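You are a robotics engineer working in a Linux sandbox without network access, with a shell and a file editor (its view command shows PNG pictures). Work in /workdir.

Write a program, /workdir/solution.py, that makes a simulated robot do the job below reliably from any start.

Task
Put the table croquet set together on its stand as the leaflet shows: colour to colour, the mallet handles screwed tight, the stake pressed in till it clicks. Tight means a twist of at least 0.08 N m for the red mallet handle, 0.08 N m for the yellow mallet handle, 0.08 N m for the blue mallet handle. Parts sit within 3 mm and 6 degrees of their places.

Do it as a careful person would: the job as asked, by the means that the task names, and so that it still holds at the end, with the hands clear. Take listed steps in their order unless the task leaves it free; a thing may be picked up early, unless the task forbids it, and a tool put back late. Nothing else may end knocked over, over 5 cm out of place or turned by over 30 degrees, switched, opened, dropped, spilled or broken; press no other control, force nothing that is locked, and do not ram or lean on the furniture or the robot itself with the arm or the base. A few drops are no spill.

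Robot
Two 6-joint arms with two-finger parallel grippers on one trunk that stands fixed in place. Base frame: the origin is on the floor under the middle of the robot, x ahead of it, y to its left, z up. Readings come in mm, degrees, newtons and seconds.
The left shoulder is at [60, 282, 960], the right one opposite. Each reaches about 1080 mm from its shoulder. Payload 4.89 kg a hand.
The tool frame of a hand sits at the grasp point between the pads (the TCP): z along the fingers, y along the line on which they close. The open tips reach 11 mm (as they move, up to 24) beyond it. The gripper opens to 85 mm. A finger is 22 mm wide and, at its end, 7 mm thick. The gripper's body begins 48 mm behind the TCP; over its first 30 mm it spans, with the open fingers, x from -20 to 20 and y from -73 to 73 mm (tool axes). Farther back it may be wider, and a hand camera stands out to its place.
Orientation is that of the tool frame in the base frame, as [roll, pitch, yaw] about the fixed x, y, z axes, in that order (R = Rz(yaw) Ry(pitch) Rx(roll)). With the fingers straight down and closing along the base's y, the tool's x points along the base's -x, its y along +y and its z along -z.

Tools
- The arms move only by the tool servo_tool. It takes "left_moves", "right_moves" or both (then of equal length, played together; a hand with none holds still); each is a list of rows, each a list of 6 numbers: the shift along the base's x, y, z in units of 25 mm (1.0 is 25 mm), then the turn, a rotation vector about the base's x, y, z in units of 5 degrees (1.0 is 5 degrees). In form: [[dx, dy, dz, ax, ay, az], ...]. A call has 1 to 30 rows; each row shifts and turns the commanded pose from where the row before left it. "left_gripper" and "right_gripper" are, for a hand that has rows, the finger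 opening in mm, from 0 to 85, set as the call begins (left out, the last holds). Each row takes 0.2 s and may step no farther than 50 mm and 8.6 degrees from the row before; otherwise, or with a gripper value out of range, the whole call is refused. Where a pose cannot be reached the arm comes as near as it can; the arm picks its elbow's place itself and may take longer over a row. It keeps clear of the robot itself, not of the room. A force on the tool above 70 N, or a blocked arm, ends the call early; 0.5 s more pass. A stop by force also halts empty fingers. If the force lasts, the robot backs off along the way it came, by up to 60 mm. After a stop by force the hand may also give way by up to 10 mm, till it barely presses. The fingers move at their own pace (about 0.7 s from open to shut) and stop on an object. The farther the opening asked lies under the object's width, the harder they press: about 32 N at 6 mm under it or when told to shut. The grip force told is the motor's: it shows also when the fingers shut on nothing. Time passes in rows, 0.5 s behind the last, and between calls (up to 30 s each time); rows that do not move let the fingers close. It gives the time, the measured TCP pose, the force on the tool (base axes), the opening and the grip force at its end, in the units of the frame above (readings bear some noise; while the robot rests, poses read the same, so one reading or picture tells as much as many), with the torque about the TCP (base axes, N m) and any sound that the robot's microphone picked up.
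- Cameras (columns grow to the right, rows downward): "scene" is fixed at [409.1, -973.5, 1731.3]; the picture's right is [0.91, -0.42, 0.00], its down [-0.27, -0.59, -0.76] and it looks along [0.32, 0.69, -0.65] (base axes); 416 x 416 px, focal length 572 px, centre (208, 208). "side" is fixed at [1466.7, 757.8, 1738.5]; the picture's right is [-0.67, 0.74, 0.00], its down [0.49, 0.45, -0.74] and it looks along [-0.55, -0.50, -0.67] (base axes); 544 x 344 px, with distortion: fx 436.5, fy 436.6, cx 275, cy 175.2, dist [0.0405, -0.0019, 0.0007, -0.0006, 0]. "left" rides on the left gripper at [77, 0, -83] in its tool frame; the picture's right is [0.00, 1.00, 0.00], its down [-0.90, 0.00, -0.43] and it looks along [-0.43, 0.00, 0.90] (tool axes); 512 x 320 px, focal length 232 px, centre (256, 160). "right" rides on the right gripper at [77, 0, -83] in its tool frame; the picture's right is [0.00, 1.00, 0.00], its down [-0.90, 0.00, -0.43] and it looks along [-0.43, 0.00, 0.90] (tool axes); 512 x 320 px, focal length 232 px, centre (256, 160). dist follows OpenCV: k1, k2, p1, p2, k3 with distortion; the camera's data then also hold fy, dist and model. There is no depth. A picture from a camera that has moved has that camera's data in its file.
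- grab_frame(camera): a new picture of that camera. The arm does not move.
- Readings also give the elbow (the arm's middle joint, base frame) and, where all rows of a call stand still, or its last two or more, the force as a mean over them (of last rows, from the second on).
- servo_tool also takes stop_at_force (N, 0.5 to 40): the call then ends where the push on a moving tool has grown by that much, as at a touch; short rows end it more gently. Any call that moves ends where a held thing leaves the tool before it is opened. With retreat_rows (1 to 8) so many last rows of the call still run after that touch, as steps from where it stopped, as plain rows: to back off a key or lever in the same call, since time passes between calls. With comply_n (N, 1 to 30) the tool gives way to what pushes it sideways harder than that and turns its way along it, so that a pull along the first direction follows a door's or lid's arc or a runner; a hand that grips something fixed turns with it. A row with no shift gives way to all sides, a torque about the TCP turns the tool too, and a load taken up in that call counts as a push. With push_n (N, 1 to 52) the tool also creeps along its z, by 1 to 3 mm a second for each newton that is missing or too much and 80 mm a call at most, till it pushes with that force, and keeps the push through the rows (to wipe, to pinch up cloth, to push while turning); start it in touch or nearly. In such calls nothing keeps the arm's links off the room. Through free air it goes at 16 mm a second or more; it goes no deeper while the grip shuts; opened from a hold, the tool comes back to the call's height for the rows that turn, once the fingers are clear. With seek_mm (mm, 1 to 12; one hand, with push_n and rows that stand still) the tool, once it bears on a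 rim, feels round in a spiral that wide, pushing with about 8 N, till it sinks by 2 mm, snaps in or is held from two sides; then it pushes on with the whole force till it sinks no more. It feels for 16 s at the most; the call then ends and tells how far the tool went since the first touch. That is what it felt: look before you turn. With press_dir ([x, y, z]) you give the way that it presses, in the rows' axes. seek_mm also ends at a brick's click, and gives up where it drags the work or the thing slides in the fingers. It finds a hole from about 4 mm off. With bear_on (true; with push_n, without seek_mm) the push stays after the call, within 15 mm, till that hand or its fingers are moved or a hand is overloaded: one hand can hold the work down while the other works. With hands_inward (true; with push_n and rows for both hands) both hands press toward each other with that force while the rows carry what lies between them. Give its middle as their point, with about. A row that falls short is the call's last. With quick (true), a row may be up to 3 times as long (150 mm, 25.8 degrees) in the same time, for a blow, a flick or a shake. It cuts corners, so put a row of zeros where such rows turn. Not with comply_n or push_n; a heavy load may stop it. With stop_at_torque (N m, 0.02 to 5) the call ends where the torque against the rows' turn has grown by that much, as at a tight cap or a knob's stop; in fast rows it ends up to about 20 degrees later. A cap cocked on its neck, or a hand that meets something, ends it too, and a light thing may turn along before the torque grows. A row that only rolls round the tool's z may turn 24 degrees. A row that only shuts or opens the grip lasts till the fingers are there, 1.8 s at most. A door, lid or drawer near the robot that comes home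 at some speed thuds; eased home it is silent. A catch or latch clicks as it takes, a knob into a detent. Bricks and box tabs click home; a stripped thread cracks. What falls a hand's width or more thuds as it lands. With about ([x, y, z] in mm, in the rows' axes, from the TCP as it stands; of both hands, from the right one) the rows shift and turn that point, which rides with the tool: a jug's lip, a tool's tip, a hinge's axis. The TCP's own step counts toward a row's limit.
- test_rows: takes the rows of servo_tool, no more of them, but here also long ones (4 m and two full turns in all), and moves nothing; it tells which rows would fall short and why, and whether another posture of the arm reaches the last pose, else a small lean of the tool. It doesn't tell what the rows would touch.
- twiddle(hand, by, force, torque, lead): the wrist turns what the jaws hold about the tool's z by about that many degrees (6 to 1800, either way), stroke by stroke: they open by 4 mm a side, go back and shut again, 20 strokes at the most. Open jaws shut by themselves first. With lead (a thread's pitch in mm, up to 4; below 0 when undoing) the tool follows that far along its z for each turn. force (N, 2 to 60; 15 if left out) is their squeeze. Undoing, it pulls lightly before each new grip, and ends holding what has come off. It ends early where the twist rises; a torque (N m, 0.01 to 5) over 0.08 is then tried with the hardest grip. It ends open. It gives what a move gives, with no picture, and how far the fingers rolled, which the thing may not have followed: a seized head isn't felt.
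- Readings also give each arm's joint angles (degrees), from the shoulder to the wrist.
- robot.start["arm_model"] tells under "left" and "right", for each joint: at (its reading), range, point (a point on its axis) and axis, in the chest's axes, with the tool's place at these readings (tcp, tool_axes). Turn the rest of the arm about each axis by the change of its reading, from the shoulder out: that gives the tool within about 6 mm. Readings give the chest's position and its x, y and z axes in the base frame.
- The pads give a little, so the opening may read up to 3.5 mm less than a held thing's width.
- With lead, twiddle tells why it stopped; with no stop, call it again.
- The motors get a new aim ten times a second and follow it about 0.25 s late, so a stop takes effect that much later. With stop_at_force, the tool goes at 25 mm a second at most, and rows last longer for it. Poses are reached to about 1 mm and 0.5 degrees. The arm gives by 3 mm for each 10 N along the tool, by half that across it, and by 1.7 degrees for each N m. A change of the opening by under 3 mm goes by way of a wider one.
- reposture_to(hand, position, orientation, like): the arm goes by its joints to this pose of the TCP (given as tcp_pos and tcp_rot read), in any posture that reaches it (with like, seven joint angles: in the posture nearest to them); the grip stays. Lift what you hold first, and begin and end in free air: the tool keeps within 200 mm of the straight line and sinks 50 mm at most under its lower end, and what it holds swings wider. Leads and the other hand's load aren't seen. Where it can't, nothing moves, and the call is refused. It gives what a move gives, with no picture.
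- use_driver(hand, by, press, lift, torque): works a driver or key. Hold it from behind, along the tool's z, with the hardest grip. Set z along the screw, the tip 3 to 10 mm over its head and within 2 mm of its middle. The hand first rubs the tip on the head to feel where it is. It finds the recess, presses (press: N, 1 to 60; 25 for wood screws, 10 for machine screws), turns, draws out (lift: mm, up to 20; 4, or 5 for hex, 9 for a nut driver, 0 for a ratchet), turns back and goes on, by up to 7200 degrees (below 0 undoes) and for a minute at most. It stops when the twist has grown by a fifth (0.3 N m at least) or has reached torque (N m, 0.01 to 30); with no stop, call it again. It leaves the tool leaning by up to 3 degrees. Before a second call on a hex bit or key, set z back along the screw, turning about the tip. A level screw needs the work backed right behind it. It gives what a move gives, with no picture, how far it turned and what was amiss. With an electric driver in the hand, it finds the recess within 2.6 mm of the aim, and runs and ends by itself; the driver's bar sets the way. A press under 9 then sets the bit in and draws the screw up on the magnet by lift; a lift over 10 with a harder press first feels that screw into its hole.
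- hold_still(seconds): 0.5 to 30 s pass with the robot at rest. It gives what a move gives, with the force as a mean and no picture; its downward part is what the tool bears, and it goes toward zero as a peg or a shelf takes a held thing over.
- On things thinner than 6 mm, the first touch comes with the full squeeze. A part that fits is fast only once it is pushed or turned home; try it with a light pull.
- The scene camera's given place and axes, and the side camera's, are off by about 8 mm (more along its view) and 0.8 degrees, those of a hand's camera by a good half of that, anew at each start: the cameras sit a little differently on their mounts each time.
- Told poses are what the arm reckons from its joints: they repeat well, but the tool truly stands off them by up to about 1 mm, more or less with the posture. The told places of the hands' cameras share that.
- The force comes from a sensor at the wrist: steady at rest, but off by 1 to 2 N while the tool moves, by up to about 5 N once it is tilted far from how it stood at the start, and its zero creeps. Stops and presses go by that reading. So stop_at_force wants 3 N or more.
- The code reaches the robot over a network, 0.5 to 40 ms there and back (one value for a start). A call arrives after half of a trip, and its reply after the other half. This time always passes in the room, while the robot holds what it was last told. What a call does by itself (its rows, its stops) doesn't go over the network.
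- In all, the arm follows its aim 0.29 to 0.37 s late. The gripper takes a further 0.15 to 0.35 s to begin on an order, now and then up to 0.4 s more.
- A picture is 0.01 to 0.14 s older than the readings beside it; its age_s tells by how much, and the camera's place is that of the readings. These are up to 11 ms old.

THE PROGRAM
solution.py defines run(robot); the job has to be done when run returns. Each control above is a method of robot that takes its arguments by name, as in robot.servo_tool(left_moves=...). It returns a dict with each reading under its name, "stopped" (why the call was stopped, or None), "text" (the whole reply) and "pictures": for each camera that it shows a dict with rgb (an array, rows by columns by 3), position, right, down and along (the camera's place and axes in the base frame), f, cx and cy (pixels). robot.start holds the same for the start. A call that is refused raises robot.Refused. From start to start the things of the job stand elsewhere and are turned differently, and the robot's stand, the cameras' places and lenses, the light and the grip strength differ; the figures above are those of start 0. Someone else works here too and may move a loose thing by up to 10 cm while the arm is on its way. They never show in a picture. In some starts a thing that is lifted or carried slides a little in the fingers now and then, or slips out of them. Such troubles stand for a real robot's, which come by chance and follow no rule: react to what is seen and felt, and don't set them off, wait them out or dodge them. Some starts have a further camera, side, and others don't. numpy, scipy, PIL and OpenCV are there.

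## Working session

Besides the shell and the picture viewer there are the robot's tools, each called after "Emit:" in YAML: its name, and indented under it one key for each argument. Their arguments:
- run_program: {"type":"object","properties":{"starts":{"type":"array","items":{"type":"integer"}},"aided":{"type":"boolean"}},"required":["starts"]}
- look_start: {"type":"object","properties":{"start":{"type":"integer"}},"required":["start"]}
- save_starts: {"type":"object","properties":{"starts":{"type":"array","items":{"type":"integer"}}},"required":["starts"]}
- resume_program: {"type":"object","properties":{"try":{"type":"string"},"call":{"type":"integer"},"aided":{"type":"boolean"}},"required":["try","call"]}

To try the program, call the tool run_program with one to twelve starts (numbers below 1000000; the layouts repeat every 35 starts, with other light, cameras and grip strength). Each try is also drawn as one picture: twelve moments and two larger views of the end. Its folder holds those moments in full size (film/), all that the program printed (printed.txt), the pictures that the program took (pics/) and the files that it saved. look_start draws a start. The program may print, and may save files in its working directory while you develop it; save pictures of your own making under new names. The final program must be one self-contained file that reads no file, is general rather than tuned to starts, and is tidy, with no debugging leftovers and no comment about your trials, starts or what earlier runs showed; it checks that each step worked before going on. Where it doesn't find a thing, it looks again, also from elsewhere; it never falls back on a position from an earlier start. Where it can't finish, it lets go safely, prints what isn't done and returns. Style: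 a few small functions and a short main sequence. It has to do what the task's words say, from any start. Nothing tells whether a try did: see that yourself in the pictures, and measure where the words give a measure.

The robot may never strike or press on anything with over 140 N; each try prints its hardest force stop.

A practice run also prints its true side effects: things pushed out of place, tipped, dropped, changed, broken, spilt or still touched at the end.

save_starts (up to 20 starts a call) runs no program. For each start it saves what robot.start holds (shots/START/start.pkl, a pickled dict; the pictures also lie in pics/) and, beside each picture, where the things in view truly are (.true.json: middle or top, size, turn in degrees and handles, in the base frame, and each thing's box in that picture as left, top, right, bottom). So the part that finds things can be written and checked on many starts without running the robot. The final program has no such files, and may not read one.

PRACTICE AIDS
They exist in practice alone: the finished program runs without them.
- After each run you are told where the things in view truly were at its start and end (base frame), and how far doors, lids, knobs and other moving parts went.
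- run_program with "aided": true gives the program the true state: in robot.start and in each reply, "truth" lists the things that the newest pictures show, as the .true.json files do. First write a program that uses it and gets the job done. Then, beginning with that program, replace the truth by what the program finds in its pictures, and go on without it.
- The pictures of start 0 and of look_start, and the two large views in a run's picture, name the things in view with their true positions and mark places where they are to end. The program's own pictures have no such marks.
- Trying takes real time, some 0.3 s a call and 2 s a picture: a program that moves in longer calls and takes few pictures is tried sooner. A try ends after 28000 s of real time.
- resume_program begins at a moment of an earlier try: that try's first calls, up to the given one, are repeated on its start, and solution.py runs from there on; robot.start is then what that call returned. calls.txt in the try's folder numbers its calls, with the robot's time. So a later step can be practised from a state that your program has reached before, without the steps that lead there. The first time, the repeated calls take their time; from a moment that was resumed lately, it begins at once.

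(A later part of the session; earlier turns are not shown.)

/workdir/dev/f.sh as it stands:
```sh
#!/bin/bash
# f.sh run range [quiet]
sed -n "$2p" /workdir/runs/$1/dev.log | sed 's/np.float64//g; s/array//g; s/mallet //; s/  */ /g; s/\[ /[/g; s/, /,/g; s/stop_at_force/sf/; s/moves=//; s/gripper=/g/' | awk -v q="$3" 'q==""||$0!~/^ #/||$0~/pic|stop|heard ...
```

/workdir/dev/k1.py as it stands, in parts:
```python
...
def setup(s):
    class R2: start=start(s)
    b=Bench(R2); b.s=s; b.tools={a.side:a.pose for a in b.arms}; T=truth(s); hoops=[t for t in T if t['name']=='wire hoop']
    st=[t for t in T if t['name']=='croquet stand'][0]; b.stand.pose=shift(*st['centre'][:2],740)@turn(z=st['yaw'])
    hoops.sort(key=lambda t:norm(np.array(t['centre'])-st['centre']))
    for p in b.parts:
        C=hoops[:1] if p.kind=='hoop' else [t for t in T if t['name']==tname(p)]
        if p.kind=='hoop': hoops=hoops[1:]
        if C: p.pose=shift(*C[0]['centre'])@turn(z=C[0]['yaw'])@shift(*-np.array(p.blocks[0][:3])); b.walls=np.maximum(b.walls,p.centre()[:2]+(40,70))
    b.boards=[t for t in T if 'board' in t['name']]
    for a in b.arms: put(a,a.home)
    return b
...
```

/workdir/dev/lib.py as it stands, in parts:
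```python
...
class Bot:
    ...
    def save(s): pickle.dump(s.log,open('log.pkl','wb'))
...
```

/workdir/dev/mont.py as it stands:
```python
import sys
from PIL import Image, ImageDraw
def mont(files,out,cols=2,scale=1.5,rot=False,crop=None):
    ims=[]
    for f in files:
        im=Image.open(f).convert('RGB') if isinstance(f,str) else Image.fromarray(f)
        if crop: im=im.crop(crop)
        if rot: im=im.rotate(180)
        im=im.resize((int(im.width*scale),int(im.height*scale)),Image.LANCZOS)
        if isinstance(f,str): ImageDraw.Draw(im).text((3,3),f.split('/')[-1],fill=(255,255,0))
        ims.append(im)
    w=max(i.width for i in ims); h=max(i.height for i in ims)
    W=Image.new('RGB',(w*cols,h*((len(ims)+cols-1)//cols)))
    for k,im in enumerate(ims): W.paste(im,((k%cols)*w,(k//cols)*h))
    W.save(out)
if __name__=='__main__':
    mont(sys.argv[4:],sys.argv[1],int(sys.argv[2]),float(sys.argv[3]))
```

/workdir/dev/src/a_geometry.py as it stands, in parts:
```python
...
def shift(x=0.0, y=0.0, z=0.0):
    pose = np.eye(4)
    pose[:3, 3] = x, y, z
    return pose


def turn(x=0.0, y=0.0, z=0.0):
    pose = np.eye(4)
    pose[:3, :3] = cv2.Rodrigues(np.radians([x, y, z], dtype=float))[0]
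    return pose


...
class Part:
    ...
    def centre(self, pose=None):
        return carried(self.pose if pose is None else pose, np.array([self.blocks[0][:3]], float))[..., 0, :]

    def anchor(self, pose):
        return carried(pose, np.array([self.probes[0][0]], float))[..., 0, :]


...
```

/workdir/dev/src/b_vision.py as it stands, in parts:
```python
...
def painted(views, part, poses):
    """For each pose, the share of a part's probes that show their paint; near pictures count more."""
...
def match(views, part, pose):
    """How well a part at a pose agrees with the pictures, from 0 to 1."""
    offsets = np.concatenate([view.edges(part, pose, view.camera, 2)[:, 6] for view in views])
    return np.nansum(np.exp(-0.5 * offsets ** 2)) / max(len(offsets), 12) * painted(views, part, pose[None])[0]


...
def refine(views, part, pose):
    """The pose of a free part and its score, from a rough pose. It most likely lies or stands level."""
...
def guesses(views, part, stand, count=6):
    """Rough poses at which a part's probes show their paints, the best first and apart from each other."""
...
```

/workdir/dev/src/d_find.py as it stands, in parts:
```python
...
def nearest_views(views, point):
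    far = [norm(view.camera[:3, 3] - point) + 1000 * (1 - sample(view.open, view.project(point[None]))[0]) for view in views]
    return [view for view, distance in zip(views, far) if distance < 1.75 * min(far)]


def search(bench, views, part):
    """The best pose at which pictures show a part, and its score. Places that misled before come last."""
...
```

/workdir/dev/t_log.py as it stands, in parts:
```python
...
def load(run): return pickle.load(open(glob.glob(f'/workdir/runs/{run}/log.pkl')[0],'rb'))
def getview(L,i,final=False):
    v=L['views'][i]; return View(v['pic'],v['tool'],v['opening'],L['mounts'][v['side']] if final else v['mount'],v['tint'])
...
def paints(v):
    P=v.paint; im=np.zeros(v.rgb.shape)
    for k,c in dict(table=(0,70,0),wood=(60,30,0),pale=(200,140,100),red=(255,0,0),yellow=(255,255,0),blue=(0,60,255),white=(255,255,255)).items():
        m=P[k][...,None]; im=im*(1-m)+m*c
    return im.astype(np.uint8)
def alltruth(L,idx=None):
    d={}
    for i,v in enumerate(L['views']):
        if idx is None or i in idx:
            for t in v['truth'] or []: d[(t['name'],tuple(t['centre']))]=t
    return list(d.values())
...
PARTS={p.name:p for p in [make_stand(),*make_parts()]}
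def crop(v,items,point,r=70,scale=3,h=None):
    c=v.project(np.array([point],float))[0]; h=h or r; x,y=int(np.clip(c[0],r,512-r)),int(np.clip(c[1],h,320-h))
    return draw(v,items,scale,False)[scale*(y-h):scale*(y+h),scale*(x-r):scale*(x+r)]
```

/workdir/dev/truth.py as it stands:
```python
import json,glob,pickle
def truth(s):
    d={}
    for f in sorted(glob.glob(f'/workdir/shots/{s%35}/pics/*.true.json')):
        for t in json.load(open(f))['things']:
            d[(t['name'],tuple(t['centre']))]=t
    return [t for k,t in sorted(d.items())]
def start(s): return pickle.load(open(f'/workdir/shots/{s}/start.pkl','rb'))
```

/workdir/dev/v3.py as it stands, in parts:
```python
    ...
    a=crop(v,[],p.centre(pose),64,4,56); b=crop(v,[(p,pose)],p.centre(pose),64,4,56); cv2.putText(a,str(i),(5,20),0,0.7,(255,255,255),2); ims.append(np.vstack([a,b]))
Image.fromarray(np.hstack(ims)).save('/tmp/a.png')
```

```bash
cd /workdir/dev; grep -n "install\|FAILED" /workdir/runs/025_start114/dev.log | cut -c1-80 | tr '\n' ';'; echo; a=$(grep -n "plan hoop 1" /workdir/runs/025_start114/dev.log | head -1 | cut -d: -f1); W=190 ./f.sh 025_start114 $a,$((a+100)) | grep -v "^search \(red\|yellow\|blue\|stake\|stand\)" | grep -v "1089\|1090\|1091\| pic" | head -75
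```

```text
53:===== install hoop 1 real 71;121:===== install hoop 2 real 169;177:===== install hoop 3 real 236;238:FAILED the stand is not where it was;247:===== install hoop 3 real 330;261:FAILED it does not sit in its place;290:===== install hoop 3 real 370;292:FAILED no grip both takes and places it;320:===== install hoop 3 real 402;322:FAILED no grip both takes and places it;350:===== install hoop 3 real 436;352:FAILED no grip both takes and places it;357:  File "solution.py", line 1113, in install;386:    return install(bench, part);
plan hoop 1 right hold [0. -0. 76.5] z [-0.0,0.0,-1.0] w 3 o 21 
 #50 t133 R18 Rg21.0 -> [750.4,-130.8,895.6] [180,0,-93] F [0.0,0.0,0.7] o 20.7
see hoop 1 [0.67] at [751. -131. 782.] err [-0.9 -1.3 0. ] tilt 0.0/2 dyaw -0.4 
 #52 t134 R3 -> [751.2,-132.0,864.1] [180,0,-92] F [0.1,0.4,0.5] o 20.7
 #53 t137 R3 sf=6 -> [751.1,-130.9,824.3] [180,0,-92] F [0.0,0.7,0.5] o 20.7
 #54 t138 R1 Rg0.0 -> [751.0,-131.0,824.4] [-180,0,-92] F [0.2,0.5,0.3] o 3.2
 #55 t140 R6 -> [750.7,-130.9,869.2] [180,0,-92] F [0.1,0.5,-0.6] o 3.2
 #56 t143 R11 -> [839.7,-23.6,882.1] [-180,0,-107] F [-0.1,0.7,0.9] o 3.2
see_load [0.61] at [840. -24. 840.] err [0.1 -1. -0.2] tilt 0.6/1 dyaw -0.6 hold [0. 0.1 76.3] 
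see stand [0.8] at [816. 92. 758.] err [-0.1 -0.6 -0.2] dyaw 0.3 
 #58 t144 R3 -> [839.4,-25.0,858.3] [180,0,-108] F [-0.1,0.6,0.5] o 3.2
 #59 t146 R6 sf=12 -> [839.2,-25.0,839.9] [180,0,-107] F [0.0,0.5,0.6] o 3.2
 #60 t147 R1 Rg21.0 -> [839.2,-25.0,839.9] [180,0,-107] F [0.1,0.3,0.9] o 20.7
 #61 t149 R5 -> [840.0,-25.7,909.8] [180,0,-107] F [0.1,0.2,-0.3] o 20.7
 #62 t150 R2 Rg24.0 -> [839.7,-24.7,914.0] [180,0,-108] F [0.0,0.3,-0.2] o 23.9
see stand [0.84] at [816. 92. 758.] err [0. -1. -0.2] dyaw 0.3 
in_seat hoop 1 [0.87] [-0. 0.2 -0. ] lean 0.3 at [839. -25. 794.] err [0.1 -0.4 0.1] tilt 0.3/0 dyaw -0.6 
===== install hoop 2 real 169
===== survey real 169
 #64 t157 R30 -> [667.2,-438.8,1084.2] [-180,0,-179] F [0.3,1.1,0.2] o 23.9
search hoop 2 [0.68,0.5,0.52,0.5,0.27,0.18] [747. -241. 782.] tilt 0 
search hoop 3 [0.5,0.52,0.5,0.27,0.18,0.33] [672. -239. 782.] tilt 0 
search hoop 4 [0.5,0.5,0.27,0.18,0.15,0.2] [633. 488. 782.] tilt 0 
best_slide 0 
plan hoop 2 right hold [-2.6 0. 76.2] z [0.26,0.0,-0.97] w 3 o 21 
 #80 t195 R14 Rg21.0 -> [745.3,-262.1,891.6] [-180,15,-92] F [0.3,0.1,0.0] o 20.7
see hoop 2 [0.63] at [747. -239. 782.] err [-0.8 1. 0. ] tilt 0.0/2 dyaw 0.0 
 #82 t196 R3 -> [746.8,-252.0,862.7] [180,15,-92] F [-0.2,-0.4,-0.3] o 20.7
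 #83 t199 R3 sf=6 -> [746.7,-241.5,824.0] [-180,15,-92] F [0.1,0.3,0.2] o 20.7
 #84 t200 R1 Rg0.0 -> [746.7,-241.5,824.0] [-180,15,-92] F [-0.2,0.2,-0.3] o 3.2
 #85 t202 R6 -> [746.8,-241.1,868.9] [-180,15,-92] F [0.3,0.4,-1.4] o 3.2
 #86 t207 R21 -> [856.2,28.2,881.7] [-180,15,-107] F [0.2,0.7,-0.1] o 3.2
see_load [0.73] at [858. 31. 840.] err [0.7 0.6 -0.2] tilt 0.4/1 dyaw -0.5 hold [-2.8 0.4 75.9] 
see stand [0.8] at [816. 92. 758.] err [0.3 -1.5 0. ] dyaw 0.0 
 #88 t208 R3 -> [855.6,27.2,857.3] [180,15,-108] F [-0.1,0.1,0.1] o 3.2
 #89 t209 R2 -> [855.7,26.0,858.3] [180,15,-108] F [-0.1,0.4,-0.6] o 3.2
 #90 t210 R2 -> [855.4,25.9,857.2] [-180,15,-108] F [0.1,0.6,-0.2] o 3.2
 #91 t212 R6 sf=12 -> [856.7,28.1,840.4] [180,15,-108] F [0.5,3.1,1.1] o 3.2
 #92 t213 R1 Rg21.0 -> [855.9,26.7,840.3] [180,15,-108] F [0.1,0.5,-0.1] o 20.7
 #93 t215 R5 -> [850.6,9.8,907.7] [180,15,-108] F [0.0,0.6,-0.5] o 20.7
 #94 t217 R2 Rg24.0 -> [850.2,7.7,910.2] [180,15,-108] F [0.1,1.1,-0.7] o 23.9
see stand [0.8] at [816. 91. 758.] err [-0. -1.5 0. ] dyaw 0.0 
in_seat hoop 2 [0.68] [-0. 0.1 -0. ] lean 1.4 at [856. 29. 794.] err [-0.3 -1.9 -0. ] tilt 1.4/1 dyaw 0.0 
===== install hoop 3 real 236
===== survey real 236
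```

View /workdir/runs/025_start114/film.png

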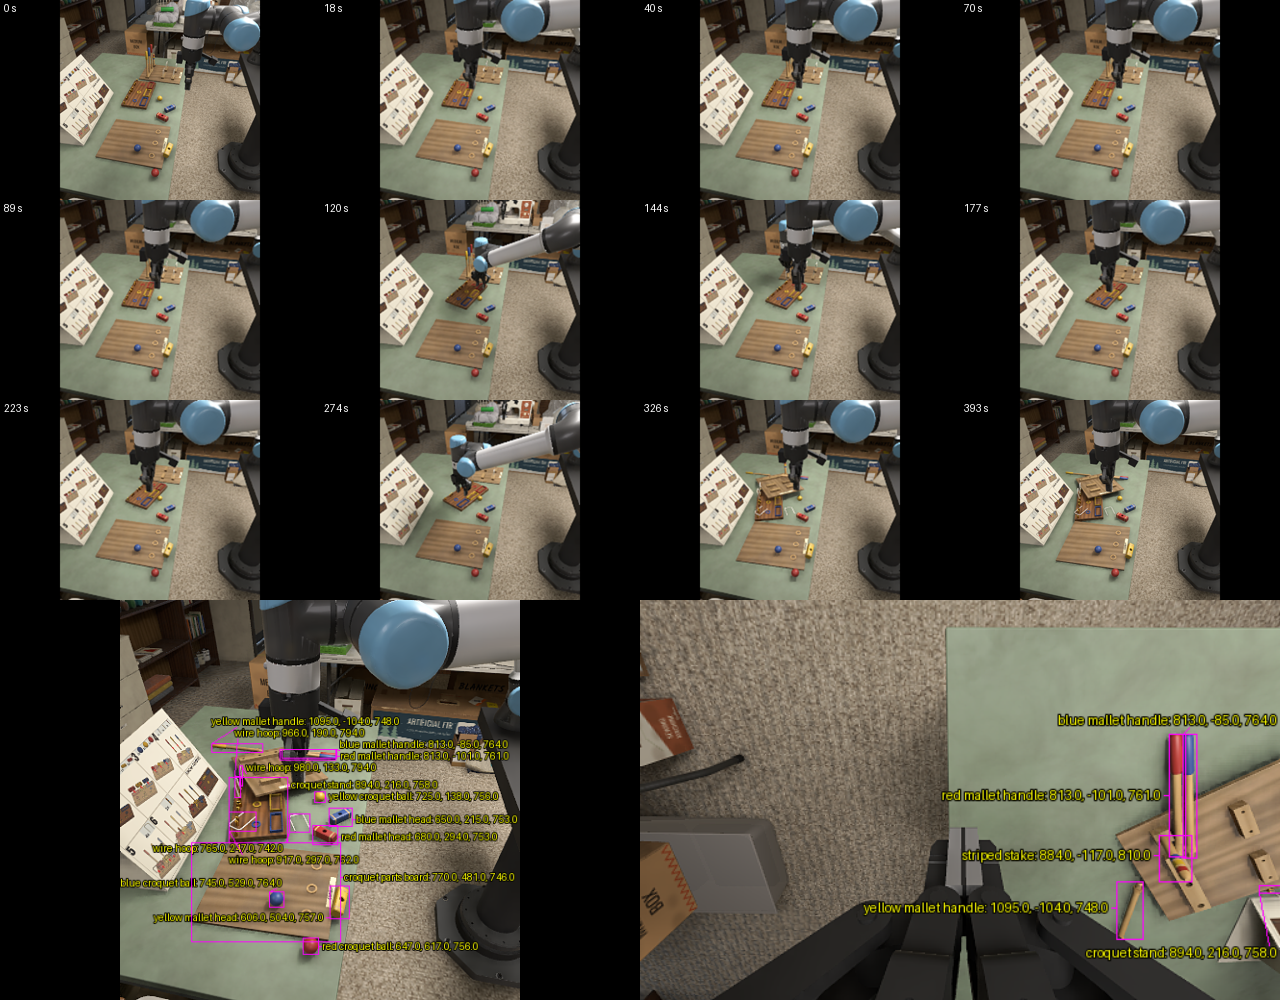

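```bash
cd /workdir/dev; W=190 ./f.sh 025_start114 222,240 | grep -v " pic"; a=$(grep -n "plan hoop 1" /workdir/runs/025_start116/dev.log | head -1 | cut -d: -f1); W=190 ./f.sh 025_start116 $a,$((a+30)) | grep -v " pic" | head -22; grep -n "FAILED" /workdir/runs/025_start116/dev.log | head -1; W=190 ./f.sh 025_start116 53,100 q | grep -i "hoop\|slide"
```

```text
see stand [0.89] at [817. 109. 758.] err [-0. 0.3 -0.2] dyaw 0.5 
plan hoop 3 left hold [0. 2.6 76.2] z [-0.0,-0.26,-0.97] w 3 o 21 
 #122 t274 R3 -> [660.6,-459.2,1089.7] [-180,0,180] F [0.5,0.8,0.3] o 0.0
 #123 t275 L1 Lg21.0 -> [811.9,210.9,854.9] [180,0,-117] F [-0.2,-0.1,-0.1] o 21.3
 #124 t280 L24 -> [651.8,-239.6,890.7] [165,0,88] F [0.1,0.5,0.4] o 21.3
see hoop 3 [0.6] at [672. -236. 782.] err [-0.8 0.7 0. ] tilt 0.1/2 dyaw 0.0 
 #126 t282 L3 -> [660.0,-235.8,863.2] [165,0,88] F [-0.3,-0.4,-0.2] o 21.3
 #127 t284 L4 sf=6 -> [669.5,-235.8,823.8] [165,0,88] F [-0.1,-0.3,0.5] o 21.3
 #128 t286 L1 Lg0.0 -> [668.7,-236.0,823.7] [165,0,88] F [-2.1,-0.3,0.5] o 4.0
 #129 t287 L6 -> [669.3,-236.0,868.6] [165,0,88] F [-0.7,-0.2,-3.3] o 4.0
 #130 t293 L26 -> [886.8,127.5,880.9] [164,0,63] F [-0.3,-0.9,1.1] o 4.8 heard: thud,thud
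see_load [0.01] at [890. 126. 839.] err [17.1 10.7 -8.7] tilt 0.5/36 dyaw 11.3 hold [0.3 3.4 75.7] 
search stand [0.27,0.04,0.05,0.06,0.05,0.04] [894. 216. 750.] tilt 0 
see TROUBLE the stand is not where it was [0.02,0.27,0.04,0.05,0.06,0.05,0.04]
FAILED the stand is not where it was
===== survey real 318
 #132 t298 R16 -> [666.3,-114.5,1090.0] [180,0,-180] F [0.5,0.6,-0.2] o 0.0

plan hoop 1 right hold [2.6 2.5 75.8] z [-0.26,-0.25,-0.93] w 3 o 21 
 #49 t132 R1 Rg21.0 -> [777.5,-64.2,855.7] [180,0,172] F [0.2,-0.9,0.1] o 21.1
 #50 t137 R17 -> [822.8,-256.8,889.7] [165,14,-94] F [0.2,-1.0,0.7] o 21.1
search hoop 1 [0.47,0.32,0.38,0.25,0.31,0.39] [836. 109. 747.] tilt 90 
see hoop 1 [0.32,0.47,0.32,0.38,0.25,0.31,0.39] at [836. 109. 747.] err [32. 344.4 -35.2] tilt 90.0/2 dyaw 22.1 
plan TROUBLE no grip both takes and places it []
FAILED no grip both takes and places it
===== survey real 157
 #52 t141 L16 -> [689.9,112.1,1090.8] [-180,0,-180] F [-0.1,0.8,0.4] o 0.0
 #54 t144 L11 -> [808.7,312.2,1089.3] [180,0,180] F [0.4,0.1,0.4] o 0.0
 #56 t148 L11 -> [689.2,492.8,1090.3] [180,0,-180] F [0.6,-0.1,0.4] o 0.0
 #58 t149 R1 Rg0.0 -> [822.8,-256.7,889.7] [165,14,-94] F [-0.2,-1.1,0.2] o 0.0
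 #59 t153 R14 -> [688.4,-88.1,1089.5] [-180,0,-180] F [-0.1,-0.4,-0.2] o 0.0
 #61 t156 R12 -> [829.2,-287.6,1089.6] [180,0,180] F [-0.7,0.2,-0.4] o 0.0
 #63 t159 R10 -> [689.7,-437.5,1089.6] [-180,0,-180] F [-0.4,-0.3,-0.4] o 0.0
search stand [0.81,0.8,0.81,0.22,0.21,0.13] [785. -14. 750.] tilt 0 
search stand [0.72,0.72,0.72,0.11,0.15,0.17] [786. -16. 750.] tilt 0 
search red head [0.25,0.36,0.57,0.56,0.22,0.32] [688. 271. 760.] tilt 0 
search yellow head [0.24,0.74,0.3,0.19,0.72,0.74] [824. 294. 760.] tilt 0 
search blue head [0.18,0.57,0.33,0.22,0.16,0.57] [927. 315. 759.] tilt 0 
search red handle [0.84,0.29,0.25,0.17,0.22,0.25] [916. -323. 849.] tilt 0 
search yellow handle [0.86,0.15,0.15,0.18,0.17,0.17] [916. -202. 849.] tilt 0 
107:FAILED no grip both takes and places it
===== install hoop 1 real 76
search hoop 1 [0.5,0.62,0.58,0.53,0.45,0.29] [803. -347. 782.] tilt 0 
search hoop 2 [0.5,0.58,0.53,0.45,0.29,0.26] [803. -237. 782.] tilt 0 
search hoop 3 [0.5,0.53,0.45,0.29,0.26,0.19] [727. -348. 782.] tilt 0 
search hoop 4 [0.5,0.47,0.29,0.26,0.19,0.19] [570. 587. 782.] tilt 0 
best_slide (([-45.,15.,0.]),([0.,0.,-9.])) 
plan hoop 1 right hold [2.6 2.5 75.8] z [-0.26,-0.25,-0.93] w 3 o 21 
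```

```bash
cd /workdir/dev; python3 - <<'E'
import re,glob,numpy as np
out={}
for f in sorted(glob.glob('/workdir/runs/02[2-5]*/dev.log')):
    Ls=open(f).read().split('\n')
    for i,l in enumerate(Ls[:-1]):
        m=re.search(r'moves=1 .gripper=0.0 .* F \[(.*?)\] o ([\d.]+)',l)
        n=re.search(r'moves=6 -> .* F \[(.*?)\] o ([\d.]+)',Ls[i+1])
        if m and n and float(m[2])>1:
            out.setdefault(round(float(m[2])),[]).append(round(eval(n[1])[2]-eval(m[1])[2],1))
for k,v in sorted(out.items()): print(k,sorted(v))
E
cat > s1.py <<'E'
from t5 import *
from PIL import Image
L=load(sys.argv[1]); idx=list(map(int,sys.argv[2].split(','))); V=[getview(L,i,True) for i in idx]; T=alltruth(L,idx); p=PARTS['hoop 1']
for t in T:
    if t['name']=='wire hoop':
        pose=shift(*t['centre'])@turn(z=t['yaw'])@shift(z=-34); nv=nearest_views(V,p.anchor(pose))
        q,s=refine(nv,p,pose); print(t['centre'],'score %.2f painted %.2f'%(s,painted(V,p,q[None])[0]),[(idx[V.index(v)],round(float(match([v],p,q)),2)) for v in nv])
for g in guesses(V,p,None,14):
    q,s=refine(nearest_views(V,p.anchor(g)),p,g); print(p.centre(q).round(),'%.2f %.2f'%(painted(V,p,g[None])[0],s),end='; ')
Image.fromarray(np.vstack([np.hstack([V[k].rgb.clip(0,255).astype(np.uint8) for k in (2,3,5)]),np.hstack([paints(V[k]) for k in (2,3,5)])])).save('/tmp/a.png')
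E
python3 s1.py 025_start114 0,1,2,3,4,5; echo;  python3 s1.py 025_start116 0,1,2,3,4,5
```

```text
3 [-1.1, -0.9]
4 [-3.8, 0.0]
14 [-1.0, -0.8, -0.4, 0.0]
16 [-1.7, -1.4, -1.3, -1.3, -1.1, -1.1, -1.1, -1.1, -1.0, -1.0, -1.0, -0.9, -0.9, -0.9, -0.8, -0.8, -0.8, -0.5, -0.4, -0.3, 0.2]
26 [-1.7, -1.7, -1.7, -1.6, -1.4, -1.2, -1.1, -1.1, -1.1, -1.1, -1.1, -1.1, -1.0, -0.9, -0.6, -0.6, -0.5, -0.5, -0.5, -0.5, -0.4, 0.0, 0.1]
28 [-3.5]
31 [-0.6, -0.5, -0.2]
32 [-3.0, -1.9, -1.7, -1.6, -1.5, -1.3, -1.2, -1.2, -1.2, -0.9, -0.9, -0.8, -0.7, -0.7, -0.7, -0.5, -0.5, -0.5, -0.4, -0.4, -0.2, -0.1, 0.0, 0.1]
45 [-3.2, -3.1, -1.3, -1.1, -1.0, -1.0, -1.0, -1.0, -0.9, -0.9, -0.9, -0.9, -0.8, -0.8, -0.7, -0.7, -0.7, -0.7, -0.6, -0.5, -0.5, -0.5, -0.4, -0.3, -0.3, -0.3, -0.3, -0.1, -0.1, -0.1, -0.1]
46 [-2.8, -0.3]
66 [-3.2, -1.4, -1.2, -0.8, -0.8, -0.8]
[677.0, -127.0, 782.0] score 0.50 painted 0.88 [(0, 0.46), (3, 0.71), (5, 0.39)]
[752.0, -130.0, 782.0] score 0.62 painted 0.92 [(0, 0.69), (3, 0.7), (4, 0.57), (5, 0.55)]
[673.0, -237.0, 782.0] score 0.55 painted 0.89 [(0, 0.64), (3, 0.59), (5, 0.42)]
[748.0, -240.0, 782.0] score 0.65 painted 0.93 [(0, 0.65), (3, 0.76), (4, 0.62), (5, 0.57)]
[ 747. -241.  782.] 0.93 0.64; [632. 487. 782.] 0.92 0.50; [ 751. -131.  782.] 0.92 0.62; [ 672. -238.  782.] 0.89 0.56; [ 676. -129.  782.] 0.87 0.48; [1031.  520.  748.] 0.78 0.30; [635. 471. 782.] 0.75 0.52; [1002.  524.  782.] 0.75 0.19; [ 672. -223.  782.] 0.73 0.30; [1040.  538.  747.] 0.71 0.21; [987. 512. 782.] 0.69 0.17; [604. 502. 747.] 0.61 0.12; [626. 424. 782.] 0.61 0.28; [ 676. -136.  782.] 0.61 0.29; 
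[729.0, -235.0, 782.0] score 0.44 painted 0.81 [(0, 0.34), (3, 0.45), (4, 0.65), (5, 0.4)]
[804.0, -235.0, 782.0] score 0.55 painted 0.91 [(0, 0.58), (3, 0.5), (4, 0.67), (5, 0.46)]
[728.0, -345.0, 782.0] score 0.55 painted 0.88 [(3, 0.49), (4, 0.72), (5, 0.49)]
[803.0, -345.0, 782.0] score 0.56 painted 0.94 [(3, 0.63), (4, 0.53), (5, 0.51)]
[583. 591. 782.] 0.99 0.67; [545. 611. 747.] 0.99 0.42; [ 802. -347.  782.] 0.95 0.58; [ 803. -237.  782.] 0.91 0.55; [ 727. -347.  782.] 0.88 0.56; [ 727. -237.  782.] 0.83 0.45; [621. 546. 782.] 0.77 0.26; [545. 596. 747.] 0.73 0.28; [545. 622. 747.] 0.71 0.33; [583. 572. 782.] 0.70 0.30; [1084.  448.  747.] 0.69 0.19; [623. 525. 782.] 0.69 0.34; [619. 561. 782.] 0.65 0.23; [1043.  455.  782.] 0.64 0.19; 
```

View /tmp/a.png

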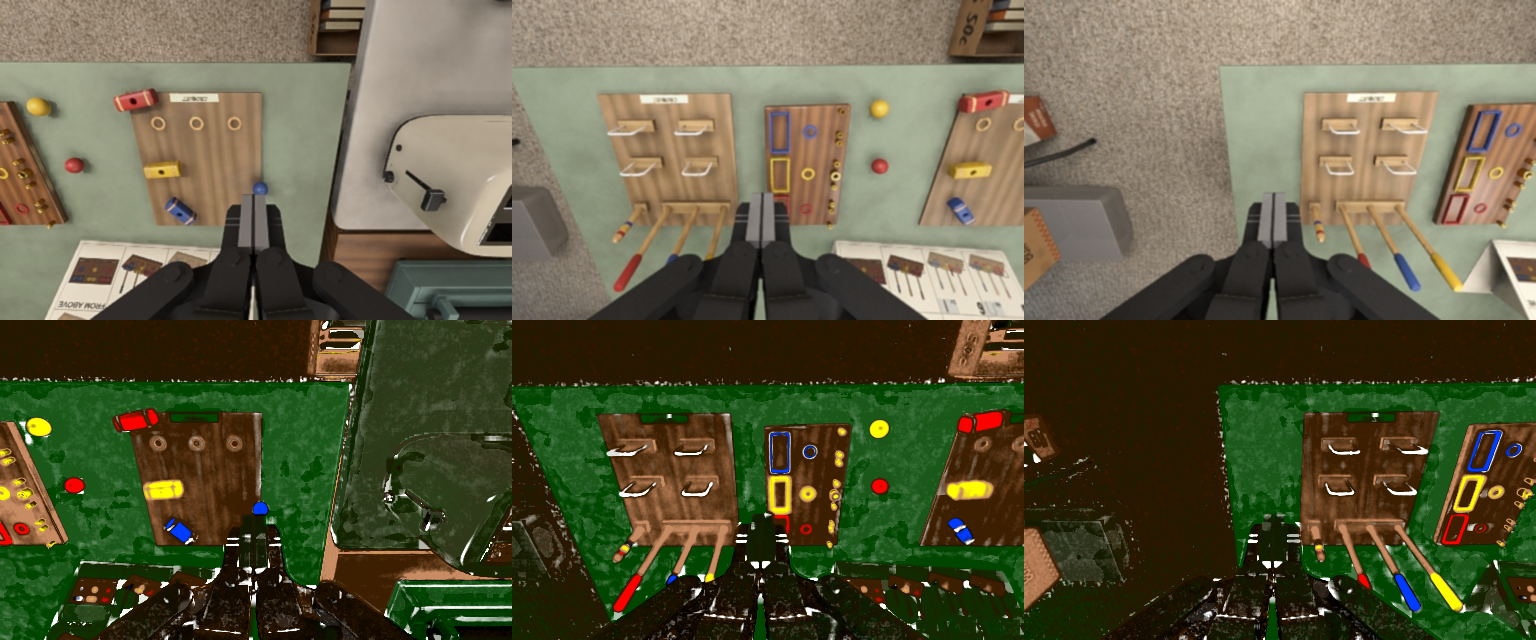

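```bash
cd /workdir/dev; python3 - <<'E'
from t_log import *
L=load('025_start114'); print([i for i,v in enumerate(L['views']) if v['load']])
L=load('025_start116'); print([i for i,v in enumerate(L['views']) if v['load']])
E
cat > v4.py <<'E'
from t_log import *
from PIL import Image
ims=[]
for a in sys.argv[1:]:
    run,i=a.split(':'); i=int(i); L=load(run)
    v=getview(L,i); R=L['views'][i]
    if R['load']: p=PARTS[R['load'][0]]; pose=v.tool@inv(R['load'][1])
    else: p,pose=min(((PARTS[n],q) for n,q in L['views'][i+1]['poses'].items() if q is not None and 'hoop' in n),key=lambda x:norm(x[1][:2,3]-v.tool[:2,3]))
    a=crop(v,[],p.centre(pose),48,4,56); b=crop(v,[(p,pose)],p.centre(pose),48,4,56); cv2.putText(a,str(i),(5,20),0,0.7,(255,255,255),2); ims.append(np.vstack([a,b]))
Image.fromarray(np.hstack(ims)).save('/tmp/a.png')
E
grep -A1 "pic" /workdir/runs/025_start114/dev.log | grep -B1 "see_load\|see hoop" | grep pic | tr '\n' ' '
```

```text
[19, 28, 39, 43]
[26]
   #51 pic 18 right    #57 pic 19 right    #81 pic 27 right    #87 pic 28 right    #125 pic 38 left    #131 pic 39 left    #139 pic 43 left 
```

```bash
cd /workdir/dev; python3 v4.py 025_start114:18 025_start114:19 025_start114:28 025_start114:27
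```

```text
(no output)
```

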